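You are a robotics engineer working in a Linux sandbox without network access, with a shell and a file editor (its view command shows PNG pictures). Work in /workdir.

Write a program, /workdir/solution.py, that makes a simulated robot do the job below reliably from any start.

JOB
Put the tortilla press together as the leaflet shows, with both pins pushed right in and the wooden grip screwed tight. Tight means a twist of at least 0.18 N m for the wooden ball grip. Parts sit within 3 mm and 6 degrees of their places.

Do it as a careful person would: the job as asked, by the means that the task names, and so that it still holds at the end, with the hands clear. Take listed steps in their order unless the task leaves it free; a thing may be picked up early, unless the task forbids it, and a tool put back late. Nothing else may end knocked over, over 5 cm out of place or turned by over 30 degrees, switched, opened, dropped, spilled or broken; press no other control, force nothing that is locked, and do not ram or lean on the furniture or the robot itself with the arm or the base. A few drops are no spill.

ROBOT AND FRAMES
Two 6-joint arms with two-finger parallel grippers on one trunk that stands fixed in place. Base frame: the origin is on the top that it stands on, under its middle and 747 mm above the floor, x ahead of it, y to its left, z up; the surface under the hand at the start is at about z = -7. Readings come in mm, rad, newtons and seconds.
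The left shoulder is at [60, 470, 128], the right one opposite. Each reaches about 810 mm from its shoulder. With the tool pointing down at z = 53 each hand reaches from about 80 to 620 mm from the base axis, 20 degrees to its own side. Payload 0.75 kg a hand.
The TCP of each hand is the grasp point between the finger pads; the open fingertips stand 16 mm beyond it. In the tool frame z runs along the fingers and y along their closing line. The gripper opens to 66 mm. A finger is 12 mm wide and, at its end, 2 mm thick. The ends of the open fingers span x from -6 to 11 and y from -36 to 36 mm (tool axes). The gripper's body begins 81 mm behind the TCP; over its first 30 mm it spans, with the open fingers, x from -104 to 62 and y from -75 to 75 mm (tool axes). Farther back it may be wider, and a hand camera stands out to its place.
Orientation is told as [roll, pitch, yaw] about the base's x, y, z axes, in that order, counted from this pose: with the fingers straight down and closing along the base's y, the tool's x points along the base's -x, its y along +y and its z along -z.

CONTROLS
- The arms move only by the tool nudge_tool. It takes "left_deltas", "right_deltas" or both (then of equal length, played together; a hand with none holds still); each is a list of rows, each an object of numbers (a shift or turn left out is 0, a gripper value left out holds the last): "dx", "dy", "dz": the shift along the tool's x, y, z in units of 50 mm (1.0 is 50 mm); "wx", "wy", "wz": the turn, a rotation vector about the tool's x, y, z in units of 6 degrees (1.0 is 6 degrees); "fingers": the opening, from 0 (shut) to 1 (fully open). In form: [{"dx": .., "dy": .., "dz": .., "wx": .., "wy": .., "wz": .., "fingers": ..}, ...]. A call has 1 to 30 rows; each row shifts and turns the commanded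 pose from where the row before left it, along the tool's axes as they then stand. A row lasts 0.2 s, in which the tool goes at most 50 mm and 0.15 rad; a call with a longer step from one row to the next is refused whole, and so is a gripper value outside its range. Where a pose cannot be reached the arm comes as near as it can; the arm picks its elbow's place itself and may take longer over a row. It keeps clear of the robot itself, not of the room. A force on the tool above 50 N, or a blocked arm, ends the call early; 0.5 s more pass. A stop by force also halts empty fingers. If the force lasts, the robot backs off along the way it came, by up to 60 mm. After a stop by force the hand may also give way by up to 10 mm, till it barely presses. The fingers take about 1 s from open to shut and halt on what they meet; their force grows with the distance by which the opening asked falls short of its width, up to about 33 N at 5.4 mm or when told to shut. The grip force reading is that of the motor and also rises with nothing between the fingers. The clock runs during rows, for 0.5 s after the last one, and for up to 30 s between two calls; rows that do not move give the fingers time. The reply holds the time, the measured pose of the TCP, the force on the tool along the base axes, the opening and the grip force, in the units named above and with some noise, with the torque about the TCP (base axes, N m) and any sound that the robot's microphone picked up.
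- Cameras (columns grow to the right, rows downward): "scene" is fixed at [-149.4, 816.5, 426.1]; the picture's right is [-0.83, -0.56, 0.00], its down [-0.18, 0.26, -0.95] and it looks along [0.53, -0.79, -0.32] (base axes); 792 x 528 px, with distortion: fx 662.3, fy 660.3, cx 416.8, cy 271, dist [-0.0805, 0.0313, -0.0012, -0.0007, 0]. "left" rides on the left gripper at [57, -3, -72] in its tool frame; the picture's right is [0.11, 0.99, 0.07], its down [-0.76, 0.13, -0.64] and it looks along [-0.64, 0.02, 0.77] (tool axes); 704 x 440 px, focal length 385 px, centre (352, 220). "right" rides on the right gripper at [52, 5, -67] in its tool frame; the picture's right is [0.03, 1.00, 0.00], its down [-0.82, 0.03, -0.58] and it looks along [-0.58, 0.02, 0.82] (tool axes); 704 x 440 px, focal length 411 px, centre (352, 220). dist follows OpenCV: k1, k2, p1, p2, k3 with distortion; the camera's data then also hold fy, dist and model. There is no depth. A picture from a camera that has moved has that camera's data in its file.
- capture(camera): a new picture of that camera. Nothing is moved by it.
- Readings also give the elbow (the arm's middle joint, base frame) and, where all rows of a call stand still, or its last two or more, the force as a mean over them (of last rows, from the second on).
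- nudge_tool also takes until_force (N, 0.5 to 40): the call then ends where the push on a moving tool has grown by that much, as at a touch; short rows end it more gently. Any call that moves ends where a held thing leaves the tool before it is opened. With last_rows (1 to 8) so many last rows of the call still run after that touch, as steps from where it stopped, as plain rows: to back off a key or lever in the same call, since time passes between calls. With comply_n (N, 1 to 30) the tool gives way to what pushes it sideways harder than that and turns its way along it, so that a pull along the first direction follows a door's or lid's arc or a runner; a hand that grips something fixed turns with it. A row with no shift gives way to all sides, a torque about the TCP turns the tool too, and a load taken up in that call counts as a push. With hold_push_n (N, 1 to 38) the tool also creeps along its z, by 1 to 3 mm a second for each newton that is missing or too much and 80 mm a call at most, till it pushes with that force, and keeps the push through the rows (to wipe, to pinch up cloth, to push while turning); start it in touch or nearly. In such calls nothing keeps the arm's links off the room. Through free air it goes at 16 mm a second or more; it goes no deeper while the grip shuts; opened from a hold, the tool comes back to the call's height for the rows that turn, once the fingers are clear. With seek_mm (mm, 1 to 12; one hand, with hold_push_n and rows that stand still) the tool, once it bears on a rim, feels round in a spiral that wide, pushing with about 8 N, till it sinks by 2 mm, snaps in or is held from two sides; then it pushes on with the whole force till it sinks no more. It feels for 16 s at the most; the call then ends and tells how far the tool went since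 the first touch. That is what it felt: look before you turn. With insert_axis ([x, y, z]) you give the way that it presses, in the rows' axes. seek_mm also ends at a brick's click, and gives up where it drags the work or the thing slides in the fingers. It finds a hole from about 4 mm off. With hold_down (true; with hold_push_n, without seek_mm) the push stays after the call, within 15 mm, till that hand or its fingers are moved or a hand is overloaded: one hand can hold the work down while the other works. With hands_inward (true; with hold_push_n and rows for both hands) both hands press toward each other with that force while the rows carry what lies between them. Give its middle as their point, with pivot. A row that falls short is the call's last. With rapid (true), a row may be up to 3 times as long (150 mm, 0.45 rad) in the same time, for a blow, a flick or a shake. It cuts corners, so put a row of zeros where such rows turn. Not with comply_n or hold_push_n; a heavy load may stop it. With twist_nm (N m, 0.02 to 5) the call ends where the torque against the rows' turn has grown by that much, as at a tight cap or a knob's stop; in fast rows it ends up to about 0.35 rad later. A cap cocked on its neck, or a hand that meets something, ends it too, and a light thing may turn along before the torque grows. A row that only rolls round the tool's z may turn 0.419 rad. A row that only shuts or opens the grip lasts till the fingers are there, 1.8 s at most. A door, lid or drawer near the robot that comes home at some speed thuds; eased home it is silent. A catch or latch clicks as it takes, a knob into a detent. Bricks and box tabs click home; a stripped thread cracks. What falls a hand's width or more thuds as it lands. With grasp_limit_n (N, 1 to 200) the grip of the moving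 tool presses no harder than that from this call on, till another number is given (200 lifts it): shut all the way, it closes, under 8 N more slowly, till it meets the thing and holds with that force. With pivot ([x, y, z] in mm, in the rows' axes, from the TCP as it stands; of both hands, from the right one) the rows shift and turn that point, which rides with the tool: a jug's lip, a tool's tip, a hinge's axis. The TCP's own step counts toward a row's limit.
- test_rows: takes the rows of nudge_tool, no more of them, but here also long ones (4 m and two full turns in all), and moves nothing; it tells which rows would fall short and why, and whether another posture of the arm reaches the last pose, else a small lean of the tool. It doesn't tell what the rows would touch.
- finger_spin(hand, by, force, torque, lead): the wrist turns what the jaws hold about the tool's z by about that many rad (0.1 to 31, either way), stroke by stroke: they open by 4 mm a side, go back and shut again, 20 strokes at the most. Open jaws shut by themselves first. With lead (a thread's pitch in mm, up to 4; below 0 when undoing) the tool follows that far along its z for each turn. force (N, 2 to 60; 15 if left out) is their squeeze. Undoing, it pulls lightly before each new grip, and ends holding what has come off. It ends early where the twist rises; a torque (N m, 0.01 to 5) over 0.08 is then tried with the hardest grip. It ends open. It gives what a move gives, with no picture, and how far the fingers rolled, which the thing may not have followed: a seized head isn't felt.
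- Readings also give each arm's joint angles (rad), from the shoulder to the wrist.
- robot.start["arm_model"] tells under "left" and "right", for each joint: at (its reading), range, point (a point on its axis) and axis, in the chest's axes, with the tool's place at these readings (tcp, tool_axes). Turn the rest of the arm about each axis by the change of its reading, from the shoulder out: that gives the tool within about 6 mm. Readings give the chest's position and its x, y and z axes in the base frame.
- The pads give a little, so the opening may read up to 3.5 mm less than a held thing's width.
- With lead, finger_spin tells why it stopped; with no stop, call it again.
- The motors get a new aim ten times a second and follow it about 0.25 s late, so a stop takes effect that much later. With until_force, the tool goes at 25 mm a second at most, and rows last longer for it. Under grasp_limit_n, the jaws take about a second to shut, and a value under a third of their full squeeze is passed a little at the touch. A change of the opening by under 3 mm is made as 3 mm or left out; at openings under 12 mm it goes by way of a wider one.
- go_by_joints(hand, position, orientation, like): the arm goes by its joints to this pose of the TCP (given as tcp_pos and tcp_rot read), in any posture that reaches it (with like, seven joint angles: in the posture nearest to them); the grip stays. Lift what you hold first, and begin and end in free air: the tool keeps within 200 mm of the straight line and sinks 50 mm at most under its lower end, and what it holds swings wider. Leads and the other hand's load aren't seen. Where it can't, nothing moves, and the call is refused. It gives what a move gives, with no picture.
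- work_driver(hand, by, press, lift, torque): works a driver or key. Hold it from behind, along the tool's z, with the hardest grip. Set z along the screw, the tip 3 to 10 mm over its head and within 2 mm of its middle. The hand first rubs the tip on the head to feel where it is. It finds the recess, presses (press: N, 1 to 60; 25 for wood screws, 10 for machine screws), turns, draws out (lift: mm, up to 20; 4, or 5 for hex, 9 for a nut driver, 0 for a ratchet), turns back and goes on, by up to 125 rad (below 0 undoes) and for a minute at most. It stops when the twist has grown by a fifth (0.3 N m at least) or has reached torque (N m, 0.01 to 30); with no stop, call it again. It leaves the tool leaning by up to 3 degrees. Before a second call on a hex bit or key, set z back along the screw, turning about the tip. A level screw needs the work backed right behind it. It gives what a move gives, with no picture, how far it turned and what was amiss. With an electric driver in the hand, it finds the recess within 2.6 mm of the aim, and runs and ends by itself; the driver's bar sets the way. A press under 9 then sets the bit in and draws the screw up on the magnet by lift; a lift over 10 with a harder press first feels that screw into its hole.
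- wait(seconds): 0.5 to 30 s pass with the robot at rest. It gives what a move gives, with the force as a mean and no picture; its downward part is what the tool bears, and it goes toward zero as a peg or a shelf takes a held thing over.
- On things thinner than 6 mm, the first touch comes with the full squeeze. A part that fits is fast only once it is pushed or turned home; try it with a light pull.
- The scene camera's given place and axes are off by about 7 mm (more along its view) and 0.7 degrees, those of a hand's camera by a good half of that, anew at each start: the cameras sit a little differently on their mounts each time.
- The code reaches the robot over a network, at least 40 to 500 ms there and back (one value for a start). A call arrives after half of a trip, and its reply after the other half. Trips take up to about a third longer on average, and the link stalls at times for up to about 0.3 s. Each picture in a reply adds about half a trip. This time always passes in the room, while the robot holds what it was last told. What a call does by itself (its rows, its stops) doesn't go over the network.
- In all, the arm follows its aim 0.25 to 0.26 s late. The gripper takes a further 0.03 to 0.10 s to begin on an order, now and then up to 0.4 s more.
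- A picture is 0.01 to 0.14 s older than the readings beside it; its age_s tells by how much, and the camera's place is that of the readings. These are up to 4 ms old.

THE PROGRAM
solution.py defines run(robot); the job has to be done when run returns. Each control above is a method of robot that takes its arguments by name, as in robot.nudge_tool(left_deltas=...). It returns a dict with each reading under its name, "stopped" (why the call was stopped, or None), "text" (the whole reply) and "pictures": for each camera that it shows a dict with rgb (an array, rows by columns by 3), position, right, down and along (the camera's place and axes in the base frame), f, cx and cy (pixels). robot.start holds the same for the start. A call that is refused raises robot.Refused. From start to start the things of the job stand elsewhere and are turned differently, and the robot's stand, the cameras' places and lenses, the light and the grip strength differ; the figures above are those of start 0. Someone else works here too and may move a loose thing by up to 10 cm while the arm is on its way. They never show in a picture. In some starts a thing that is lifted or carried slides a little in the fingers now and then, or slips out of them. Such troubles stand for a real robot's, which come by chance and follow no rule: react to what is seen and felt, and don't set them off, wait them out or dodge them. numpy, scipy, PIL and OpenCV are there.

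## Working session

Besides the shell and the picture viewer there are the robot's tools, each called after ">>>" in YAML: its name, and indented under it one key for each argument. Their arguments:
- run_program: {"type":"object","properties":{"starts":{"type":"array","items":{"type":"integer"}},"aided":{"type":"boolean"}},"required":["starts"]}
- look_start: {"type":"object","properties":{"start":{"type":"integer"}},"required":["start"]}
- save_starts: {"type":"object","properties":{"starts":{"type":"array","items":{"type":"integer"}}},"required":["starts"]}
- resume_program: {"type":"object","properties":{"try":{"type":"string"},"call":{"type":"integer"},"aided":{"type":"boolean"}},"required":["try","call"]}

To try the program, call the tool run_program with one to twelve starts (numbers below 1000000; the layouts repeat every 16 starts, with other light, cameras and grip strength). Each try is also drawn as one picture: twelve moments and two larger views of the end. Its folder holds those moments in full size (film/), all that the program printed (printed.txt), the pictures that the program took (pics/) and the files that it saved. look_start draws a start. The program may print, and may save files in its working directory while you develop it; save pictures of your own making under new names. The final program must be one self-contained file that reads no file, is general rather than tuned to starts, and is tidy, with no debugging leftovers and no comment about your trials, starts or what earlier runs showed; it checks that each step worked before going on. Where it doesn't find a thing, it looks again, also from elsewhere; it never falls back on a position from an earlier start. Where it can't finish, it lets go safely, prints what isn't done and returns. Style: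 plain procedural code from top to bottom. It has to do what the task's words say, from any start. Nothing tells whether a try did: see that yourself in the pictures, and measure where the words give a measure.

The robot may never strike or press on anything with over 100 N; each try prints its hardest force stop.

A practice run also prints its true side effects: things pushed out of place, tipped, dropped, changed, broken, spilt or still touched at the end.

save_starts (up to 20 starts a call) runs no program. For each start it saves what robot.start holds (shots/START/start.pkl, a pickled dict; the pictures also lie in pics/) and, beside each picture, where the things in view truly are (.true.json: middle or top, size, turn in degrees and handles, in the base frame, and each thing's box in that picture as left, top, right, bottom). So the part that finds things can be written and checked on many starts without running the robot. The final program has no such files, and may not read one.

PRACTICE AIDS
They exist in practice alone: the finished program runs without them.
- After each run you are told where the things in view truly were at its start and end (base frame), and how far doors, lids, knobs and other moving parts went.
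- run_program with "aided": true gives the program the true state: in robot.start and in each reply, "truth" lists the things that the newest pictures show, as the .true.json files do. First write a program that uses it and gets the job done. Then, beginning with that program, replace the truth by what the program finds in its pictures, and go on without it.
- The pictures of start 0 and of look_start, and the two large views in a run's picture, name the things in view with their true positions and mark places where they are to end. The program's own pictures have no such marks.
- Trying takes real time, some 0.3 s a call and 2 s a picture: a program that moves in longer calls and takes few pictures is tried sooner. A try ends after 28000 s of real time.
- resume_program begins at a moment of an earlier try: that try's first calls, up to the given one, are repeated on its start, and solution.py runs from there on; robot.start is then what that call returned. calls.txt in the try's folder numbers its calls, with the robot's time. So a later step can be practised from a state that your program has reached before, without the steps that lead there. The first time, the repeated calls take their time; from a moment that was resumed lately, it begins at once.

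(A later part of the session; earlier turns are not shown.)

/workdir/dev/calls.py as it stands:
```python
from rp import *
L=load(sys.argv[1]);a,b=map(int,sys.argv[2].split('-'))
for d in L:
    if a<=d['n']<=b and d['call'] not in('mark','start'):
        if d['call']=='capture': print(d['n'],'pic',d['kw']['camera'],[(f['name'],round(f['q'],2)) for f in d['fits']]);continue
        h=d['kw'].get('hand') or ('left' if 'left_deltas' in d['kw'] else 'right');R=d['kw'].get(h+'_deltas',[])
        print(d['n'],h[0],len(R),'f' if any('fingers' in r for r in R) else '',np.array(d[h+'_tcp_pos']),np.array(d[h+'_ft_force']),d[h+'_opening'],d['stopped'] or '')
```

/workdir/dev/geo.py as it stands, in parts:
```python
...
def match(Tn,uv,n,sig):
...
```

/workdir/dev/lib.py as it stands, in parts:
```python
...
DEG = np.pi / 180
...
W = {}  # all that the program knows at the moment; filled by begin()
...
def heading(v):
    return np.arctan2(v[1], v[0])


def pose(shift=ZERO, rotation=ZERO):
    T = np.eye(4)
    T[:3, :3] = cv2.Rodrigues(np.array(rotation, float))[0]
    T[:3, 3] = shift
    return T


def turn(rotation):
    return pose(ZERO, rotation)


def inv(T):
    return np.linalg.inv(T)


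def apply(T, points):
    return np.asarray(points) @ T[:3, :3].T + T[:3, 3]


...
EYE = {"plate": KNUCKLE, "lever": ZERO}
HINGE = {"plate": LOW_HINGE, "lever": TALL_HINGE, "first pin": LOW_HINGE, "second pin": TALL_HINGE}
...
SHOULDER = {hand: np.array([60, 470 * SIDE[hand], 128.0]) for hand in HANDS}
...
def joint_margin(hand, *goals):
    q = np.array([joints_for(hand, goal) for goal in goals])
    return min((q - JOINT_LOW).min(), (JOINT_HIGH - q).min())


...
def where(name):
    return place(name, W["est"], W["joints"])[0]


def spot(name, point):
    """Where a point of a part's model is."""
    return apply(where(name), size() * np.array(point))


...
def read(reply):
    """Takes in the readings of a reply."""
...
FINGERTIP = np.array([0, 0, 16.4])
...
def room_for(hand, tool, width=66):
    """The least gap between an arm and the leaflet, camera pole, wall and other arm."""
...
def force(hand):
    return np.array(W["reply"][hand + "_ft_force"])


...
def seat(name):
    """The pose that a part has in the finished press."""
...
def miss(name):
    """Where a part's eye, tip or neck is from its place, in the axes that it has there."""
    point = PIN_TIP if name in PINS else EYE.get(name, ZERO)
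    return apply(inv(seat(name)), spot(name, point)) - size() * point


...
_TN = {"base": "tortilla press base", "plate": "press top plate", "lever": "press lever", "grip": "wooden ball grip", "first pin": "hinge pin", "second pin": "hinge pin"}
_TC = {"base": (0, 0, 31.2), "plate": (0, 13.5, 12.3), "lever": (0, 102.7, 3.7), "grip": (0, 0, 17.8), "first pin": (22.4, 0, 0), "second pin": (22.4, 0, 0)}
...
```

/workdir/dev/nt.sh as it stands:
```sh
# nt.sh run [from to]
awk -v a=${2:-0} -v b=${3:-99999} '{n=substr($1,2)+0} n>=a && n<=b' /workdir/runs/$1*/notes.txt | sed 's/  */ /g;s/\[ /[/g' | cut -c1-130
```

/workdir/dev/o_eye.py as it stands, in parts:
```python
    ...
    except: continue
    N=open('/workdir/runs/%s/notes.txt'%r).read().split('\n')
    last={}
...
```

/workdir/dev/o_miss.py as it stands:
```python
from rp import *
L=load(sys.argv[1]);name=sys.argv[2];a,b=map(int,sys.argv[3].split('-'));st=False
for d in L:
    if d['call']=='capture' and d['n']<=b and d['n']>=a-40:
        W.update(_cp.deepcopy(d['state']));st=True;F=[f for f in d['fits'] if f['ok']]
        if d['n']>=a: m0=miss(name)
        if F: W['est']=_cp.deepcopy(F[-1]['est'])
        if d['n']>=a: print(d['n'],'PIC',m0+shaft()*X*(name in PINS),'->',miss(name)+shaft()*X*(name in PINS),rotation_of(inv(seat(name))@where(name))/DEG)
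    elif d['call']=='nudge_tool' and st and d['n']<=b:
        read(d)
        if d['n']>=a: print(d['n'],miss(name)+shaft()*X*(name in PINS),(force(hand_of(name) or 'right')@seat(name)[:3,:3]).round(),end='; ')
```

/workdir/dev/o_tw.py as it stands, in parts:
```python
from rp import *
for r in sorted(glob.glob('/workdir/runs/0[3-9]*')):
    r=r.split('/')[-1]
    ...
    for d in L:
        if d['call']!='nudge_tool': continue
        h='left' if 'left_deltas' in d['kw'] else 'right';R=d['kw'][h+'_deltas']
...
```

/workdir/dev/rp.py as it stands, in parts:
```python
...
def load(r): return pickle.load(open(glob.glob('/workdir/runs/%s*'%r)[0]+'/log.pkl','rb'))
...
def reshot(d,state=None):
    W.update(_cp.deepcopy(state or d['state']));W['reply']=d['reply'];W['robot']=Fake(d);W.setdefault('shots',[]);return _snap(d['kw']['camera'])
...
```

View /tmp/m.png

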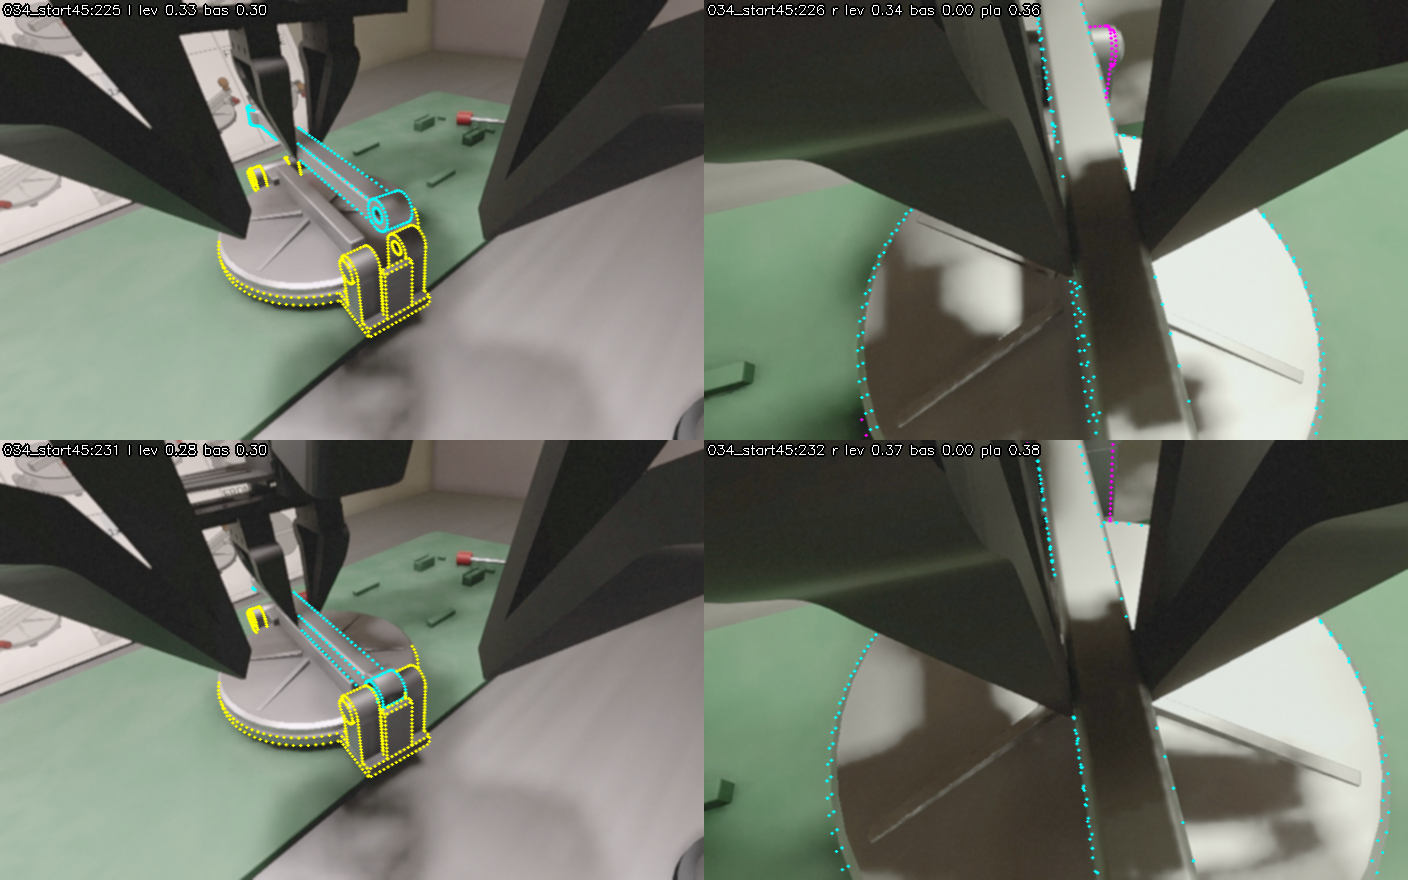

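```bash
cd /workdir/dev; cat > o_rel.py <<'E'
from rp import *
def rel(d,part):
    T={t['name']:t for t in d.get('truth') or []}
    if _TN[part] not in T or _TN['base'] not in T: return None
    b,p=T[_TN['base']],T[_TN[part]];s=b['size'][1]/223.6
    B=pose(b['centre'],b['yaw']*DEG*Z)@pose(-s*np.array(_TC['base']))
    return np.r_[apply(inv(B),p['centre'])-s*(HINGE[part]-EYE[part]+_TC[part]),p['yaw']-b['yaw']]
if __name__=='__main__':
    L=load(sys.argv[1]);a,b=map(int,sys.argv[3].split('-'))
    for d in L:
        if d['call']=='capture' and a<=d['n']<=b and rel(d,sys.argv[2]) is not None: print(d['n'],rel(d,sys.argv[2]),end='; ')
    print()
E
python3 o_rel.py 033_start35 plate 44-140;python3 o_rel.py 033_start35 lever 389-440; python3 - <<'E'
import sys;sys.path.insert(0,'/workdir/dev')
from rp import *
from o_rel import rel
A={'plate':[],'lever':[]}
for r in sorted(glob.glob('/workdir/runs/03[2-9]_*')):
    L=load(r.split('/')[-1]);on=False;R={'plate':[],'lever':[]}
    for d in L:
        if d['call']=='mark' and d['tag']=='second pin': on=True
        if on and d['call']=='capture':
            for p in R:
                x=rel(d,p)
                if x is not None: R[p].append(tuple(x))
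    for p in R:
        if R[p]: A[p].append(np.mean(list(set(R[p])),0))
np.set_printoptions(precision=2)
for p in A: print(p,np.median(A[p],0),np.array(A[p])[:,1])
E
```

```text
44 [-2.8  5.2 35.1 -1. ]; 55 [ 1.  -0.7  8.1  1. ]; 56 [ 1.  -0.7  8.1  1. ]; 60 [ 0.1 -1.2  0.1  0. ]; 61 [ 0.1 -1.2  0.1  0. ]; 64 [ 0.1 -1.2  0.1  0. ]; 66 [ 0.1 -1.2  0.1  0. ]; 68 [ 0.1 -1.2  0.1  0. ]; 80 [ 0.1 -1.2  0.1  0. ]; 84 [ 0.1 -1.2  0.1  0. ]; 91 [ 0.1 -1.2  0.1  0. ]; 99 [ 1.  -0.7  0.1  1. ]; 103 [ 1.  -0.7  0.1  1. ]; 109 [ 1.  -0.7  0.1  1. ]; 111 [ 1.  -0.7  0.1  1. ]; 113 [ 0.6 -1.2  0.1  0. ]; 119 [ 2.1 -3.8  0.1  0. ]; 121 [ 2.1 -3.8  0.1  0. ]; 123 [ 1.2 -4.3  0.1  0. ]; 125 [ 0.7 -3.5  0.1  1. ]; 127 [ 0.7 -3.5  0.1  1. ]; 129 [ 1.1 -3.5  0.1  1. ]; 131 [ 0.8 -2.6  0.1  2. ]; 133 [ 0.5 -3.1  0.1  1. ]; 135 [ 1.6 -2.7  0.1  2. ]; 137 [ 1.7 -1.8  0.1  1. ]; 140 [ 1.7 -1.8  0.1  1. ]; 
389 [ 0.9 -5.4 25.2  0. ]; 406 [-0.3  6.9  4.2  1. ]; 407 [-0.3  6.9  4.2  1. ]; 419 [ 2.2  0.3  0.2 -1. ]; 420 [ 2.2  0.3  0.2 -1. ]; 430 [ 2.2  0.3  0.2 -1. ]; 432 [ 2.2  0.3  0.2 -1. ]; 434 [ 2.2  0.3  0.2 -1. ]; 436 [ 2.2  0.3  0.2 -1. ]; 438 [ 2.2  0.3  0.2 -1. ]; 440 [ 2.2  0.3  0.2 -1. ]; 
plate [0.23 0.   0.16 0.  ] [ 0.39  0.08 -0.01 -0.19  1.36 -0.04  0.    0.59  0.13 -0.1  -0.28 -0.07 -0.25  0.69  0.4 ]
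lever [-0.06  0.05 -0.13  0.08] [ 0.4  -0.14 -0.09 -2.05  0.51  0.05  0.27 -0.26 -0.24  0.2   0.39 -0.37  0.1  -0.08  0.23]
```

```bash
cd /workdir/dev; cat > o_drag.py <<'E'
from rp import *
from o_rel import rel
import re
for r in sorted(glob.glob('/workdir/runs/0[3-9]*')):
    r=r.split('/')[-1]
    if not r.startswith(tuple(sys.argv[1:])): continue
    N=open('/workdir/runs/%s/notes.txt'%r).read().split('\n');L=None
    for i,l in enumerate(N):
        m=re.match(r'\[(\d+)\] hold down \[ *\S+ +(\S+)',l)
        if m and float(m[2])>0:
            L=L or load(r);n=int(m[1]);s=''
            for d in L:
                if d['call']=='capture' and d['n']==n:
                    W.update(_cp.deepcopy(d['state']));s+=str(rel(d,'plate')[:2])
                elif d['n']>n and d['call']=='capture': s+=' -> '+str(rel(d,'plate')[:2]);break
                elif d['n']>n and d['call']=='nudge_tool':
                    read(d);p=apply(inv(where('base'))@where('left'),FINGERTIP)
                    if p[2]<45: s+=' %s%s'%(p,(force('left')@where('base')[:3,:3]).round())
            print(r,n,re.sub(r'\[ ','[',re.sub(' +',' ',s)))
E
python3 o_drag.py 031 032 033 034
```

```text
031_start32 145 [0.5 0.6] [-38.6 43. 36.7][-1. -0. 1.] [-37.2 44.3 33.6][-4. -3. 7.] [-37. 44.1 33.3][1. -1. 17.] [-36.7 44.2 33.1][1. 4. 26.] -> [0.7 0.5]
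031_start44 190 [-2.4 -0.1] [-45.4 49.3 38.2][-4. -2. 2.] [-41.1 47.3 35.1][-4. -3. -1.] [-40.3 46.3 35.8][3. 2. -1.] [-39.6 46.5 34.4][-0. 0. 4.] [-39.3 46.4 34.1][-2. -2. 18.] [-39.4 46.4 34. ][0. 2. 28.] -> [-2.4 -0.1]
032_start34 177 [1.2 0.6] [-35.6 43.7 35.1][-4. -3. 1.] [-35. 44.7 33.9][-6. -7. 7.] [-35.5 45.2 34. ][2. 0. 16.] [-35.7 45.2 33.9][2. 4. 28.] -> [0.3 0.3]
032_start35 102 [-1.7 -0.4] [-45.3 43.4 37.6][-1. -4. 0.] [-43.2 46.5 37.4][-1. -4. 1.] [-42.3 47.5 34. ][-3. -6. 4.] [-41.6 46.6 33.7][-0. 1. 18.] [-41.6 46.3 33.5][1. 2. 30.] -> [-1.2 -1.3]
032_start35 482 [0.3 0.1] [-44.4 48. 39.1][-3. -3. 1.] [-43.6 48.1 38.2][-3. -3. 1.] [-42.1 46.5 38.4][1. 2. -0.] [-41.8 46.3 34.3][-3. -4. 3.] [-41.5 45.8 33.8][4. 8. 13.] [-41.7 45.3 33.6][2. 1. 27.] -> [0.3 0.1]
032_start35 531 [-0.6 -1.2] [-43.8 48.3 40.7][-3. -3. 1.] [-41.4 48.3 39.1][-3. -4. 1.] [-38.8 48.3 35.3][-4. -4. 6.] [-38.6 47.8 35.1][1. 3. 15.] [-39. 47.5 35. ][1. -1. 32.] -> [0.4 -1.1]
032_start37 139 [0. 0.4] [-42.9 45.4 33.7][-3. -2. 2.] [-38.1 44.6 34.6][-3. -1. 1.] [-36.6 43.7 31.1][-5. -3. 6.] [-37.5 44.1 30.9][5. 0. 14.] [-37.1 43.9 30.7][-4. 2. 29.] -> [-0.9 0.1]
032_start44 221 [-0.2 -0.6] [-44.8 48.1 37.9][-4. -2. 1.] [-40.6 47.1 36.7][-2. -2. 1.] [-39.8 46. 33.8][-5. -4. 5.] [-40.2 46.1 33.7][2. -0. 16.] [-39.9 46.1 33.5][-0. 3. 31.] -> [-0.5 0.4]
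033_start35 113 [0.6 -1.2] [-39.8 45.7 37.9][-1. -5. 1.] [-39.4 48. 33.8][-2. -6. 4.] [-37.6 45. 33.5][-2. -1. 16.] [-37.6 44.7 33.3][3. 4. 28.] -> [2.1 -3.8]
033_start35 166 [1.5 -3.2] [-42. 50.4 36.7][-3. -4. 2.] [-39.2 48.8 36.7][3. 3. -2.] [-38.3 47.1 35.1][-1. 0. 2.] [-38.4 46.5 34.3][1. -0. 17.] [-38.2 46.1 34.2][1. 2. 29.] -> [0.5 -3.5]
033_start35 329 [-0.3 0.6] [-45.7 48.7 39.9][-2. -4. 1.] [-40.5 47.8 38.1][-2. -4. 2.] [-40. 47.1 35.1][-7. -12. 8.] [-38.8 44.2 34.8][-2. 3. 19.] [-39. 44.1 34.5][3. -1. 31.] -> [0.4 -1.3]
033_start40 156 [0.1 -0.2] [-37.7 41.7 44.5][0. 1. 2.] [-37.8 40.8 35.1][-3. -3. 0.] [-36.4 43.6 32.1][-3. -5. 4.] [-36.5 44.2 32.2][3. 2. 16.] [-36.7 44.2 32.2][-2. 0. 32.] -> [0.1 -0.2]
034_start47 194 [-0.7 1.4] [-40.3 44.3 31.7][-2. -3. 1.] [-37.5 43.8 33.7][-2. -1. -3.] [-35.9 43.6 35.3][1. 2. -3.] [-35.9 40.9 30.9][-3. -3. 3.] [-35.5 40.7 30.9][-1. 3. 17.] [-35.7 40.5 30.9][7. -1. 27.] -> [-1.4 0.1]
```

```bash
cd /workdir/dev; cat > o_room.py <<'E'
from rp import *
for r,n in (('034_start45',289),('034_start45',344),('033_start35',510)):
    L=load(r)
    d=[d for d in L if d['call']=='capture' and d['n']==n][0];reshot(d);name='second pin';hand='left'
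    nearer = pose(miss(name)[0] * seat(name)[:3, 0])
    print(r,n,'right tool in base',(inv(where('base'))@where('right'))[:3,:].round(2).tolist())
    for (x,y) in ((-35, 44), (-45, 38), (-52, 14),(-64,18),(-52,-14),(-64,-18),(-45,-38)):
        best=[]
        for swing,pitch in product(range(-50,51,10),(28,35,42)):
            at = spot("base", (x, y * np.sign(HINGE[name][1]), 30))
            T = (pose(at, (heading(at - SHOULDER[hand]) + swing * DEG) * Z)@ turn((180 - pitch) * DEG * Y) @ pose(-FINGERTIP))
            if joint_margin(hand,T)>0.03: best.append((round(min(room_for(hand, T, 0), room_for(hand, nearer @ T, 0))),swing,pitch,round(joint_margin(hand,T),2)))
        print((x,y),sorted(best)[-2:])
E
python3 o_room.py; python3 calls.py 034_start45 344-368
```

```text
034_start45 289 right tool in base [[1.0, -0.01, -0.05, 52.92], [-0.01, -1.0, 0.0, -97.51], [-0.05, -0.0, -1.0, 60.14]]
(-35, 44) [(-8, -40, 42, np.float64(0.41)), (-4, -50, 42, np.float64(0.56))]
(-45, 38) [(1, -40, 42, np.float64(0.41)), (5, -50, 42, np.float64(0.56))]
(-52, 14) [(24, -40, 42, np.float64(0.42)), (28, -50, 42, np.float64(0.57))]
(-64, 18) [(26, -40, 42, np.float64(0.41)), (30, -50, 42, np.float64(0.56))]
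(-52, -14) [(48, -40, 42, np.float64(0.42)), (53, -50, 42, np.float64(0.57))]
(-64, -18) [(56, -40, 42, np.float64(0.42)), (60, -50, 42, np.float64(0.57))]
(-45, -38) [(59, -50, 35, np.float64(0.58)), (70, -50, 42, np.float64(0.59))]
034_start45 344 right tool in base [[0.98, -0.0, 0.19, 41.92], [-0.01, -1.0, 0.04, -98.02], [0.19, -0.04, -0.98, 58.49]]
(-35, 44) [(-21, -40, 42, np.float64(0.41)), (-15, -50, 42, np.float64(0.56))]
(-45, 38) [(-17, -40, 42, np.float64(0.41)), (-9, -50, 42, np.float64(0.56))]
(-52, 14) [(-10, -50, 35, np.float64(0.55)), (1, -50, 42, np.float64(0.57))]
(-64, 18) [(-5, -40, 42, np.float64(0.42)), (7, -50, 42, np.float64(0.56))]
(-52, -14) [(7, -50, 35, np.float64(0.56)), (15, -50, 42, np.float64(0.57))]
(-64, -18) [(14, -50, 35, np.float64(0.56)), (23, -50, 42, np.float64(0.57))]
(-45, -38) [(24, -50, 35, np.float64(0.58)), (30, -50, 42, np.float64(0.59))]
033_start35 510 right tool in base [[0.92, 0.02, -0.4, 72.0], [0.01, -1.0, -0.02, -103.97], [-0.4, 0.01, -0.92, 69.07]]
(-35, 44) [(30, -40, 42, np.float64(0.43)), (33, -50, 42, np.float64(0.57))]
(-45, 38) [(42, -40, 42, np.float64(0.43)), (44, -50, 42, np.float64(0.57))]
(-52, 14) [(61, -40, 42, np.float64(0.42)), (65, -50, 42, np.float64(0.57))]
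(-64, 18) [(68, -40, 42, np.float64(0.43)), (72, -50, 42, np.float64(0.57))]
(-52, -14) [(81, -40, 42, np.float64(0.43)), (85, -50, 42, np.float64(0.57))]
(-64, -18) [(92, -40, 42, np.float64(0.43)), (96, -50, 42, np.float64(0.57))]
(-45, -38) [(97, -40, 42, np.float64(0.43)), (101, -50, 42, np.float64(0.58))]
344 pic right [('second pin', 0.43), ('base', 0.36)]
345 l 2 f [291.4 399.1 170. ] [ 3.8 -1.5  1.3] 4.2 
346 l 24  [307.6 112.1  58. ] [-2.4  3.1  1.2] 4.2 
347 l 2  [306.8 110.5  56.6] [-3.2  2.8  0.3] 4.2 
348 l 4  [307.7 107.7  53.2] [-3.   4.5  4.9] 4.4 
349 l 4  [307.7 107.6  53. ] [ 2.4  0.1 17.3] 4.2 
350 l 4  [307.9 107.5  52.8] [-4.9  2.  30.7] 4.2 
351 pic right [('second pin', 0.43), ('base', 0.3)]
352 r 3  [181.9  44.2  63.4] [ -9.8 -27.4   1.1] 16.1 
353 pic right [('second pin', 0.46), ('base', 0.32)]
354 r 3  [181.9  45.5  63.9] [ -7.1 -19.9   0.1] 16.1 
355 pic right [('second pin', 0.43), ('base', 0.28)]
356 r 2  [181.6  44.3  64.5] [-1.2 -3.4 -3.5] 16.1 
357 pic right [('second pin', 0.44), ('base', 0.26)]
358 r 2  [181.7  43.2  63.6] [-1.9  6.2  3.8] 16.1 
359 pic right [('second pin', 0.41), ('base', 0.27)]
360 r 1  [180.5  40.4  64.4] [-2.   4.8 -2.6] 16.1 
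361 pic right [('second pin', 0.43), ('base', 0.3)]
362 r 1  [180.1  39.2  64.3] [-0.3 15.1  0. ] 16.1 
363 pic right [('second pin', 0.43), ('base', 0.3)]
364 r 1  [180.5  39.3  66.6] [ 0.5 10.6  0. ] 16.1 
365 pic right [('second pin', 0.48), ('base', 0.29)]
366 r 3  [180.5  40.   69.7] [ -2.9 -10.1  -2.7] 16.1 
367 r 7  [172.1  21.2  62.1] [ 2.8 10.6 -1.2] 16.1 
368 pic right [('second pin', 0.46), ('base', 0.32)]
```

```bash
cd /workdir/dev; sh nt.sh 033_start38 | grep -A22 "== on stud" | head -40; sh nt.sh 033_start42 | grep -B6 -A16 "== on stud" | head -30; for r in ../runs/03[1-4]_*; do awk -v r=$r '/pin held/{p=0} / push /{p=1} /entered/{if(p)print r,$0; p=0}' $r/notes.txt; done
```

```text
[309] == on stud t=493
[314] stroke True [-0.3 -0.5 3.2] [279.1 33.7 -119.1]
[330] stroke True [-0.1 -0.1 2.3] [279.5 34.1 -119. ]
[338] stroke True [-0.2 0.1 1.4] [279.6 34.2 -119. ]
[345] stroke True [-0.3 0.2 0.4] [279.4 34.2 -119. ]
[353] ! stopped in row 24 (left hand): the torque grew by the amount asked; the commanded pose is now the measured one
[358] twist 17 0.16 0.06
[363] twist 24 0.35 0.06
[366] not seen 366 lever 0.09
[366] not seen 366 grip 0.06
[367] not seen 367 base 0.13
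[367] not seen 367 lever 0.11
[367] not seen 367 grip 0.07
[367] == setback t=610
[380] located base True [-1. -0.5 -0. ] [-0. -0. 1.] [0.26, 0.33]
[380] lies plate True [2.1 0.6 1.1] [0.1 -0.1 -2.3]
[380] lies lever True [-0.1 0.2 -0.3] [-0.3 1.6 -5.1]
[380] == base known t=637
[384] located base True [-0.4 0.1 -0. ] [-0. -0. 1.] [0.31, 0.35]
[384] lies plate True [1.5 0.6 1.1] [0.1 -0.1 -1.9]
[384] lies lever True [-0. 0.2 -0.3] [-0.3 1.3 -5.3]
[388] located grip True [-1.5 -0.7 -0.9] [-0. 0. 1.] [0.47, 0.5]
[397] closed on grip -1.40 [-0.3 -0.5 0.8]
--
[398] == on stud t=666
[400] ! stopped in row 2 (right hand): the torque grew by the amount asked; the commanded pose is now the measured one
[403] not seen 403 base 0.00
[403] not seen 403 lever 0.00
[403] not seen 403 grip 0.00
[404] stroke False [-0.5 0.2 0.8] [277.6 34. -119.1]
[411] ! stopped in row 3 (right hand): the torque grew by the amount asked; the commanded pose is now the measured one
[416] twist 17 0.29 0.06
[419] not seen 419 base 0.00
[419] not seen 419 lever 0.00
[419] not seen 419 grip 0.00
[420] stroke False [-0.6 0.4 1.2] [277.7 34.1 -119.1]
[421] == grip t=692
[426] located base True [-0.6 0.1 -0. ] [-0. -0. 1.] [0.3, 0.35]
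[426] lies plate True [0.1 0.5 1.1] [0.1 -0.1 -1. ]
[426] lies lever True [-0.1 0.2 -0.2] [-0.6 0.9 -5.3]
[362] lies lever True [-0.2 0. 0.2] [0. -0.7 5.5]
[362] slid [306. 49.3 -87.4]
[367] located grip True [6.9 5.4 1. ] [0. 0. 1.] [0.48, 0.43]
[377] closed on grip -1.50 [0.6 0.1 0.4]
[379] == grip held t=658
[397] on stud [-0.7 0.1 4. ] [-0.3 0.6] [-0.2 0.4 32.3]
[397] == on stud t=681
[402] not seen 402 base 0.16
[402] stroke True [-0.6 0.1 3.6] [310.6 48.9 -86.8]
[416] stroke True [-0.8 0.1 2.9] [310.5 49.4 -86.7]
[425] stroke True [-0.8 0.2 2.2] [310.8 49.6 -86.8]
[436] stroke True [-0.8 0.2 1.4] [311.1 49.6 -86.7]
[446] not seen 446 grip 0.15
[447] not seen 447 base 0.00
[447] stroke True [-0.6 -0.2 -0.1] [310.3 49.5 -87.2]
[454] ! stopped in row 21 (left hand): the held thing left the tool; the commanded pose is now the measured one
[459] twist 17 0.02 0.04
[464] twist 24 0.01 0.04
[467] not seen 467 base 0.03
[467] not seen 467 grip 0.07
[468] not seen 468 base 0.00
[468] not seen 468 grip 0.08
[468] == setback t=806
--
[490] located base True [-0.3 -1. 0.3] [-0. -0. 1.] [0.34, 0.22]
[490] lies plate True [0.8 0.2 0.3] [-0. -0.3 -1.8]
[490] lies lever True [-0.2 0. -0.3] [0.1 0.3 1.9]
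[494] located grip True [-0.5 -1.4 -1.6] [-0. -0. 1.] [0.45, 0.47]
[505] closed on grip -1.50 [-0. -0.2 -0.8]
[506] == grip held t=885
../runs/031_start44 [475] entered [ 4.   0.4 -1. ]
../runs/032_start35 [527] entered [ 3.2 -0.4  3. ]
../runs/033_start35 [160] entered [ 4.   0.2 -1. ]
../runs/033_start36 [433] entered [ 4.4 -0.2 -0.2]
../runs/034_start45 [334] entered [ 4.3  0.1 -0.3]
```

```bash
cd /workdir/dev; python3 calls.py 033_start38 346-368; python3 o_rel.py 033_start38 lever 340-380;  python3 calls.py 033_start42 437-456; python3 o_rel.py 033_start42 lever 430-470; python3 rp.py 0.7 033_start38:345,366 033_start42:446,467
```

```text
346 l 3  [370.1 -23.7  95.8] [ 3.4 -5.8  0.6] 52.0 
347 l 2  [369.5 -23.  107.1] [-3.5  5.1 -1.2] 52.0 
348 l 4  [370.5 -25.5  96.1] [ 2.5 -3.3  1. ] 52.0 
349 l 2  [370.  -22.4 101.4] [-1.8  3.2 -1.1] 52.0 
350 l 1  [371.8 -24.5 104.7] [ 0.3 -1.1  1.9] 52.0 
351 l 3  [371.1 -21.4  87.3] [ 2.1 -2.4 -0.2] 52.0 
352 l 2 f [369.9 -22.6  90. ] [ 3.5 -4.  -0.7] 28.5 
353 l 25  [369.  -22.9  89.2] [1.  0.4 0.7] 28.5 stopped in row 24 (left hand): the torque grew by the amount asked; the commanded pose is now the measured one
354 l 2 f [368.5 -22.5  88.2] [-4.1  7.2 -1.7] 28.2 
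355 l 1  [368.4 -22.9  87.9] [-4.9  6.6 -1.7] 28.2 
356 l 1  [369.4 -23.7  85.6] [ 3.3 -4.8  4.3] 28.2 
357 l 1  [369.2 -23.2  87. ] [-4.6  6.3 -2.2] 28.2 
358 l 1  [369.3 -23.4  86.1] [ 0.7 -1.7  0.5] 28.2 
359 l 2 f [369.  -22.9  86.8] [-4.3  6.3 -2.4] 28.2 
360 l 1  [368.7 -23.8  85. ] [ 2.2 -5.2  5.1] 28.2 
361 l 1  [368.5 -24.1  86.6] [-1.4 -1.  -0.3] 28.2 
362 l 1  [368.5 -24.3  86.7] [-5.3  3.8 -2.4] 28.2 
363 l 1  [368.6 -24.3  86.9] [-4.5  3.9 -3.3] 28.5 
364 l 2 f [368.1 -23.8  81.2] [ 3.7 -6.   0.8] 52.5 
365 l 13  [372.1 -16.   80.7] [ 2.5 -0.3  3.7] 53.0 
366 pic right [('base', 0.22), ('lever', 0.09), ('grip', 0.06)]
367 pic left [('base', 0.13), ('lever', 0.11), ('grip', 0.07)]
368 l 2  [371.8 -15.3  81. ] [ 1.2 -1.1  2.9] 52.5 
345 [-2.   0.1 -0.1  1. ]; 366 [11.  -0.7 -0.1 -6. ]; 367 [11.9 -0.2 -0.1 -6. ]; 378 [11.  -0.7 -0.1 -6. ]; 380 [11.  -0.7 -0.1 -6. ]; 
437 l 2  [413.6  69.2 105.8] [ 1.2 -0.4  0.6] 52.2 
438 l 2  [414.6  70.6 106.6] [-1.7  1.6  0.3] 52.2 
439 l 2  [417.1  69.8 107.6] [-2.   0.4  0. ] 52.2 
440 l 2  [416.9  70.4 104.9] [ 2.1 -1.9  2. ] 52.2 
441 l 1  [416.   70.7 102.9] [0.3 0.3 1.2] 52.2 
442 l 2 f [413.8  70.3 100.5] [-2.5  2.1  0.1] 32.2 
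443 l 25  [412.7  69.9  99.4] [-0.8  0.4 -0.1] 32.2 
444 l 2 f [413.5  69.6  98.9] [ 3.4 -4.2  1.1] 52.1 
445 l 13  [412.4  70.3  97.2] [-6.1  5.8 -1.5] 52.1 
446 pic right [('base', 0.21), ('lever', 0.39), ('grip', 0.15)]
447 pic left [('base', 0.0), ('lever', 0.42), ('grip', 0.42)]
448 l 2  [415.9  72.2  99. ] [-1.1 -0.8 -3.1] 52.1 
449 l 2  [416.2  72.1 105.1] [ 6.9 -6.5  0.8] 52.1 
450 l 2  [415.   71.9 102.2] [-0.6  0.5  0.2] 52.1 
451 l 1  [414.5  71.6 102.2] [ 3.  -2.4  1.8] 52.1 
452 l 1  [413.9  71.1 102.2] [ 2.6 -1.6  0.5] 52.1 
453 l 2 f [413.3  72.1 102.4] [ 0.2 -0.1  0.2] 32.2 
454 l 25  [424.7  78.8 102.9] [ 4.  -4.2  2.1] 0.2 stopped in row 21 (left hand): the held thing left the tool; the commanded pose is now the measured one
455 l 2 f [424.8  78.9 102.8] [ 4.8 -4.9  1.8] 0.2 
456 l 1  [424.8  78.9 102.8] [ 2.7 -1.5  0.1] 0.5 
436 [-7.7 -0.3 -0.4  4. ]; 446 [-7.7 -0.3 -0.4  4. ]; 447 [-7.7 -0.3 -0.4  4. ]; 467 [-3.8 -0.5 -0.4  2. ]; 468 [-3.8 -0.5 -0.4  2. ]; 
```

View /tmp/m.png

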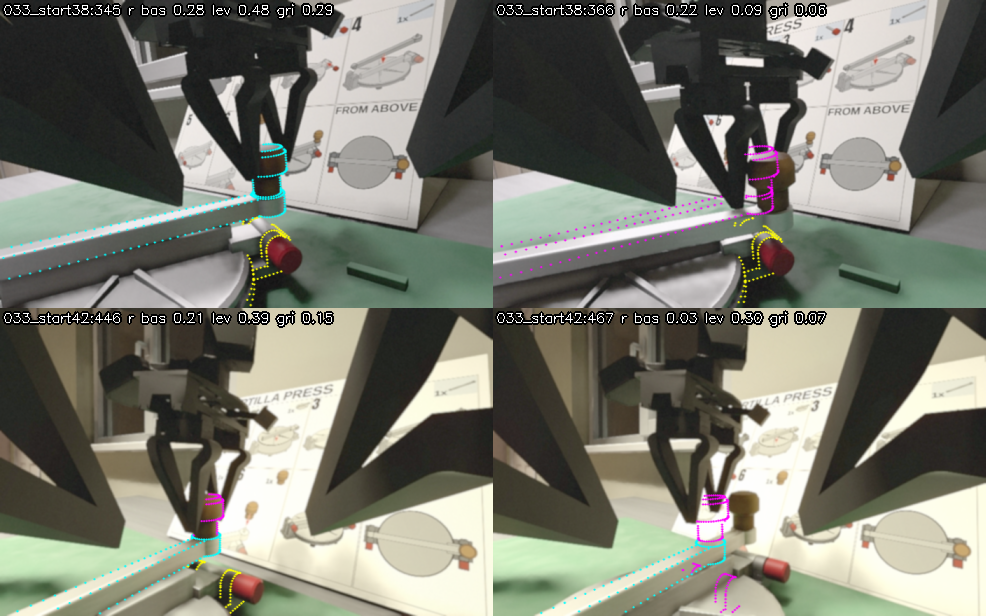

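```bash
cd /workdir/dev; sh nt.sh 033_start38 255 312; cat o_j.py; python3 o_j.py 033_start38 314-352
```

```text
[255] push [-0.6 -0.4 0.6] 18 [276.8 32.9 -117.9]
[257] push [-0.5 0.5 0.7] 18 [276.6 33.2 -118.8]
[263] checked second pin [-0.4 -0.1 0.1]
[263] == second pin t=424
[267] located base True [0.3 2. 0. ] [-0. -0. 1.] [0.42, 0.38]
[267] lies plate True [-0.1 0.5 0.8] [0.1 -0. -1.1]
[267] lies lever True [-0.3 -0.3 0.2] [-0. 0.7 -0.5]
[272] located grip True [9.1 14.1 5. ] [-0. 0. 1.] [0.48, 0.54]
[281] closed on grip -1.60 [0.1 0.4 1.2]
[283] == grip held t=457
[309] on stud [-0.6 -0.5 3.1] [0.4 -0.9] [0.8 -0.2 32.2]
[309] == on stud t=493
from rp import *
def track(run):
    L=load(run); st=L[0]['start']
    def tool(r,h): return pose(r[h+"_tcp_pos"],Rotation.from_euler("xyz",r[h+"_tcp_rot"]).as_rotvec())@turn(np.pi*Y)
    cmd={h:tool(st,h) for h in HANDS}; out=[]
    for d in L[1:]:
        if d['call']!='nudge_tool': continue
        h='left' if 'left_deltas' in d['kw'] else 'right'
        for r in d['kw'][h+'_deltas']:
            cmd[h]=cmd[h]@pose(50*np.array([r.get(k,0) for k in('dx','dy','dz')]),6*DEG*np.array([r.get(k,0) for k in('wx','wy','wz')]))
        rs='commanded pose is now' in d['text']
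        if rs: cmd[h]=tool(d,h)
        out.append((d['n'],h,solve_arm(h,cmd[h]),solve_arm(h,tool(d,h)),np.array(d[h+'_ft_force']),len(d['kw'][h+'_deltas']),rs,d))
    return out
if __name__=='__main__':
    a,b=map(int,sys.argv[2].split('-')); q0={}
    for n,h,c,q,f,k,_,d in track(sys.argv[1]):
        if a<=n<=b:
            q0.setdefault(h,q); print(n,h[0],k,'cmd',(1000*(c-q0[h]))[:3],'q',1000*(q-q0[h]),'c-q',(1000*(c-q)).round())
315 l 1 cmd [ -2.3 -23.9  45.4] q [0. 0. 0. 0. 0. 0.] c-q [ -2. -24.  45.  -4. -24.   7.]
316 l 1 cmd [ -2.3 -23.9  45.4] q [  1.6  20.3 -23.8  -5.4   8.5  31.6] c-q [ -4. -44.  69.   1. -33.  10.]
317 l 1 cmd [ -2.3 -23.9  45.4] q [  0.9   8.2 -14.2  -0.    6.4  67.9] c-q [ -3. -32.  60.  -4. -31.   9.]
318 l 1 cmd [ -2.3 -23.9  45.4] q [  1.4  14.6  -6.3  -3.7   4.8 104.8] c-q [ -4. -38.  52.  -1. -29.   7.]
319 l 1 cmd [ -2.3 -23.9  45.4] q [  1.1  13.    8.5  -0.2  -2.2 140.3] c-q [ -3. -37.  37.  -4. -22.   7.]
320 l 5 cmd [  8.6 -44.4  32.3] q [  3.  -11.7  -0.1  -4.7 -11.7 144.6] c-q [  6. -33.  32.  -0. -14.   2.]
321 l 3 cmd [ 13.5 -25.2  46.9] q [  7.8  11.2  10.4  -4.3  -9.3 145.3] c-q [  6. -36.  37.  -1. -14.   2.]
322 l 5 cmd [ 13.6 -56.   51. ] q [  8.9 -15.5   8.6  -2.3  -3.5 144.2] c-q [  5. -40.  42.  -3. -20.   3.]
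323 l 3 cmd [  7.5 -32.1  40.3] q [  8.1 -14.5  -5.   -3.   -0.3 144. ] c-q [ -1. -18.  45.  -2. -25.   3.]
324 l 4 cmd [  7.5 -19.5  38.3] q [  8.5   2.2  11.   -2.7 -15.8 144. ] c-q [ -1. -22.  27.  -2. -11.   3.]
325 l 3 cmd [  7.6 -43.9  52.4] q [  8.5  -2.3   1.   -3.9   2.  142.7] c-q [ -1. -42.  51.  -1. -27.   4.]
326 l 2 cmd [  7.6 -43.9  52.4] q [  8.    1.9 -43.9  -1.   31.9 145.3] c-q [ -0. -46.  96.  -4. -56.   2.]
327 l 25 cmd [  7.6 -43.9  52.4] q [   8.8  -21.8   13.6   -3.8   -4.5 4945.8] c-q [ -1. -22.  39.  -1. -20.   8.]
328 l 2 cmd [  7.6 -43.9  52.4] q [   8.4  -12.8  -14.3   -3.2   12.4 4949.4] c-q [ -1. -31.  67.  -2. -37.   4.]
329 l 13 cmd [  7.6 -43.9  52.4] q [  8.4 -24.8  50.8  -3.  -26.3 -42.9] c-q [ -1. -19.   2.  -2.   2.  -2.]
331 l 1 cmd [ 15.  -27.7  38.3] q [  8.  -23.6  30.4  -3.9 -17.9 -41.7] c-q [ 7. -4.  8. -1. -7. -3.]
332 l 3 cmd [ 18.5 -17.2  39.6] q [ 14.1 -11.1  29.2  -6.1 -24.7 -42.8] c-q [ 4. -6. 10.  1. -1. -2.]
333 l 2 cmd [ 18.5 -37.3  55.5] q [ 13.8  -3.3  12.2  -5.5  -2.6 -43. ] c-q [  5. -34.  43.   0. -21.  -2.]
334 l 2 cmd [ 18.5 -37.3  55.5] q [ 13.2   2.7 -24.6  -6.   27.2 -44.2] c-q [  5. -40.  80.   1. -51.  -0.]
335 l 25 cmd [ 18.5 -37.3  55.5] q [  12.3    6.5  -22.7   -5.5   21.1 4939.4] c-q [  6. -44.  78.   0. -45.  12.]
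336 l 2 cmd [ 18.5 -37.3  55.5] q [  12.9    5.    -0.8   -1.5    5.2 4941. ] c-q [  6. -42.  56.  -4. -29.  10.]
337 l 13 cmd [ 18.5 -37.3  55.5] q [ 13.  -15.9  18.6  -0.8  -2.  -29.1] c-q [  5. -21.  37.  -4. -22.  -9.]
339 l 2 cmd [ 20.4 -15.8  46.4] q [ 14.2  12.5  11.1  -1.6  -9.2 -34.9] c-q [  6. -28.  35.  -4. -15.  -3.]
340 l 4 cmd [ 20.5 -48.8  59.8] q [ 14.6  -3.4   8.2  -1.2   3.9 -34.5] c-q [  6. -45.  52.  -4. -27.  -4.]
341 l 2 cmd [ 20.5 -48.8  59.8] q [ 15.5 -21.6  21.5  -7.   -0.6 -34.7] c-q [  5. -27.  38.   2. -22.  -4.]
342 l 25 cmd [ 20.5 -48.8  59.8] q [  13.9  -17.3    5.    -2.4   13.1 4941.9] c-q [  7. -32.  55.  -3. -36.   6.]
343 l 2 cmd [ 20.5 -48.8  59.8] q [  16.   -12.6   -2.3   -5.1   11.4 4945.4] c-q [  5. -36.  62.   0. -34.   3.]
344 l 13 cmd [ 20.5 -48.8  59.8] q [ 15.7 -17.1  21.4  -1.6  -5.4 -33.5] c-q [  5. -32.  38.  -3. -18. -12.]
346 l 3 cmd [ 20.4 -28.5  62.6] q [ 15.1  -6.9  32.7  -1.6 -11.4 -37.9] c-q [  5. -22.  30.  -4. -12.  -8.]
347 l 2 cmd [ 21.4 -45.5  66.3] q [ 15.5 -11.1   2.7  -3.4  14.8 -37.2] c-q [  6. -34.  64.  -2. -38.  -9.]
348 l 4 cmd [ 21.4 -19.7  51.3] q [ 15.7   5.6   7.2  -6.5  -3.8 -38.3] c-q [  6. -25.  44.   1. -21.  -8.]
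349 l 2 cmd [ 22.9 -42.3  67.3] q [ 18.   -6.6  13.1  -7.1   8.3 -37.2] c-q [  5. -36.  54.   2. -31.  -9.]
350 l 1 cmd [ 23.  -24.5  53. ] q [ 18.6  -9.6   8.2  -6.9  -1.6 -36.6] c-q [  4. -15.  45.   2. -23.  -9.]
351 l 3 cmd [ 17.1 -18.8  63.6] q [ 18.9   8.3  31.5  -2.2  -6.1 -42.1] c-q [ -2. -27.  32.  -3. -16.  -4.]
352 l 2 cmd [ 17.1 -18.8  63.6] q [ 16.5  13.8  11.5  -3.6   5.6 -43.9] c-q [  1. -33.  52.  -2. -28.  -2.]
```

```bash
cd /workdir/dev; python3 rp.py 3 034_start45:225@390x235,231@390x255,243@390x255 033_start35:388@390x235,406@390x255,419@390x255;  python3 o_miss.py 034_start45 lever 225-232; python3 o_rel.py 034_start45 lever 222-244;  python3 o_miss.py 033_start35 lever 388-389; python3 o_rel.py 033_start35 lever 380-420
```

```text
225 PIC [ 0.   0.5 30.9] -> [ 1.2 -5.4 31.9] [0.5 3.1 0.1]
226 PIC [ 0.   0.5 30.9] -> [ 2.1 -4.3 31. ] [0.7 2.7 0.1]
227 [ 0.4 -0.5 22.1] [ 9. -3. -3.]; 228 [-0.9  0.2 10.1] [ 9. -3. -2.]; 229 [-0.6  0.5  8.4] [-0. -1. -0.]; 230 [0.1 0.1 8.4] [-6.  2.  0.]; 231 PIC [0.1 0.1 8.4] -> [-0.9 -2.8  5.4] [ 1.6 -0.2  0.1]
232 PIC [0.1 0.1 8.4] -> [-1.  -2.9  5.5] [ 1.6 -0.4  0. ]
225 [ 1.5 -3.  31.   1. ]; 226 [ 1.5 -3.  31.   1. ]; 231 [-0.5  1.7  6.   1. ]; 232 [-0.5  1.7  6.   1. ]; 243 [-0.9  3.6 -0.   1. ]; 244 [-0.9  3.6 -0.   1. ]; 
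388 PIC [ 1.  -4.5 33.5] -> [-1.1 -9.6 27.8] [-0.1  0.9 -0.1]
389 PIC [ 1.  -4.5 33.5] -> [ -1.3 -10.   28.1] [-0.1  0.7 -0.3]
383 [154.1  50.3 -12.8 -13. ]; 388 [ 0.9 -5.4 25.2  0. ]; 389 [ 0.9 -5.4 25.2  0. ]; 406 [-0.3  6.9  4.2  1. ]; 407 [-0.3  6.9  4.2  1. ]; 419 [ 2.2  0.3  0.2 -1. ]; 420 [ 2.2  0.3  0.2 -1. ]; 
```

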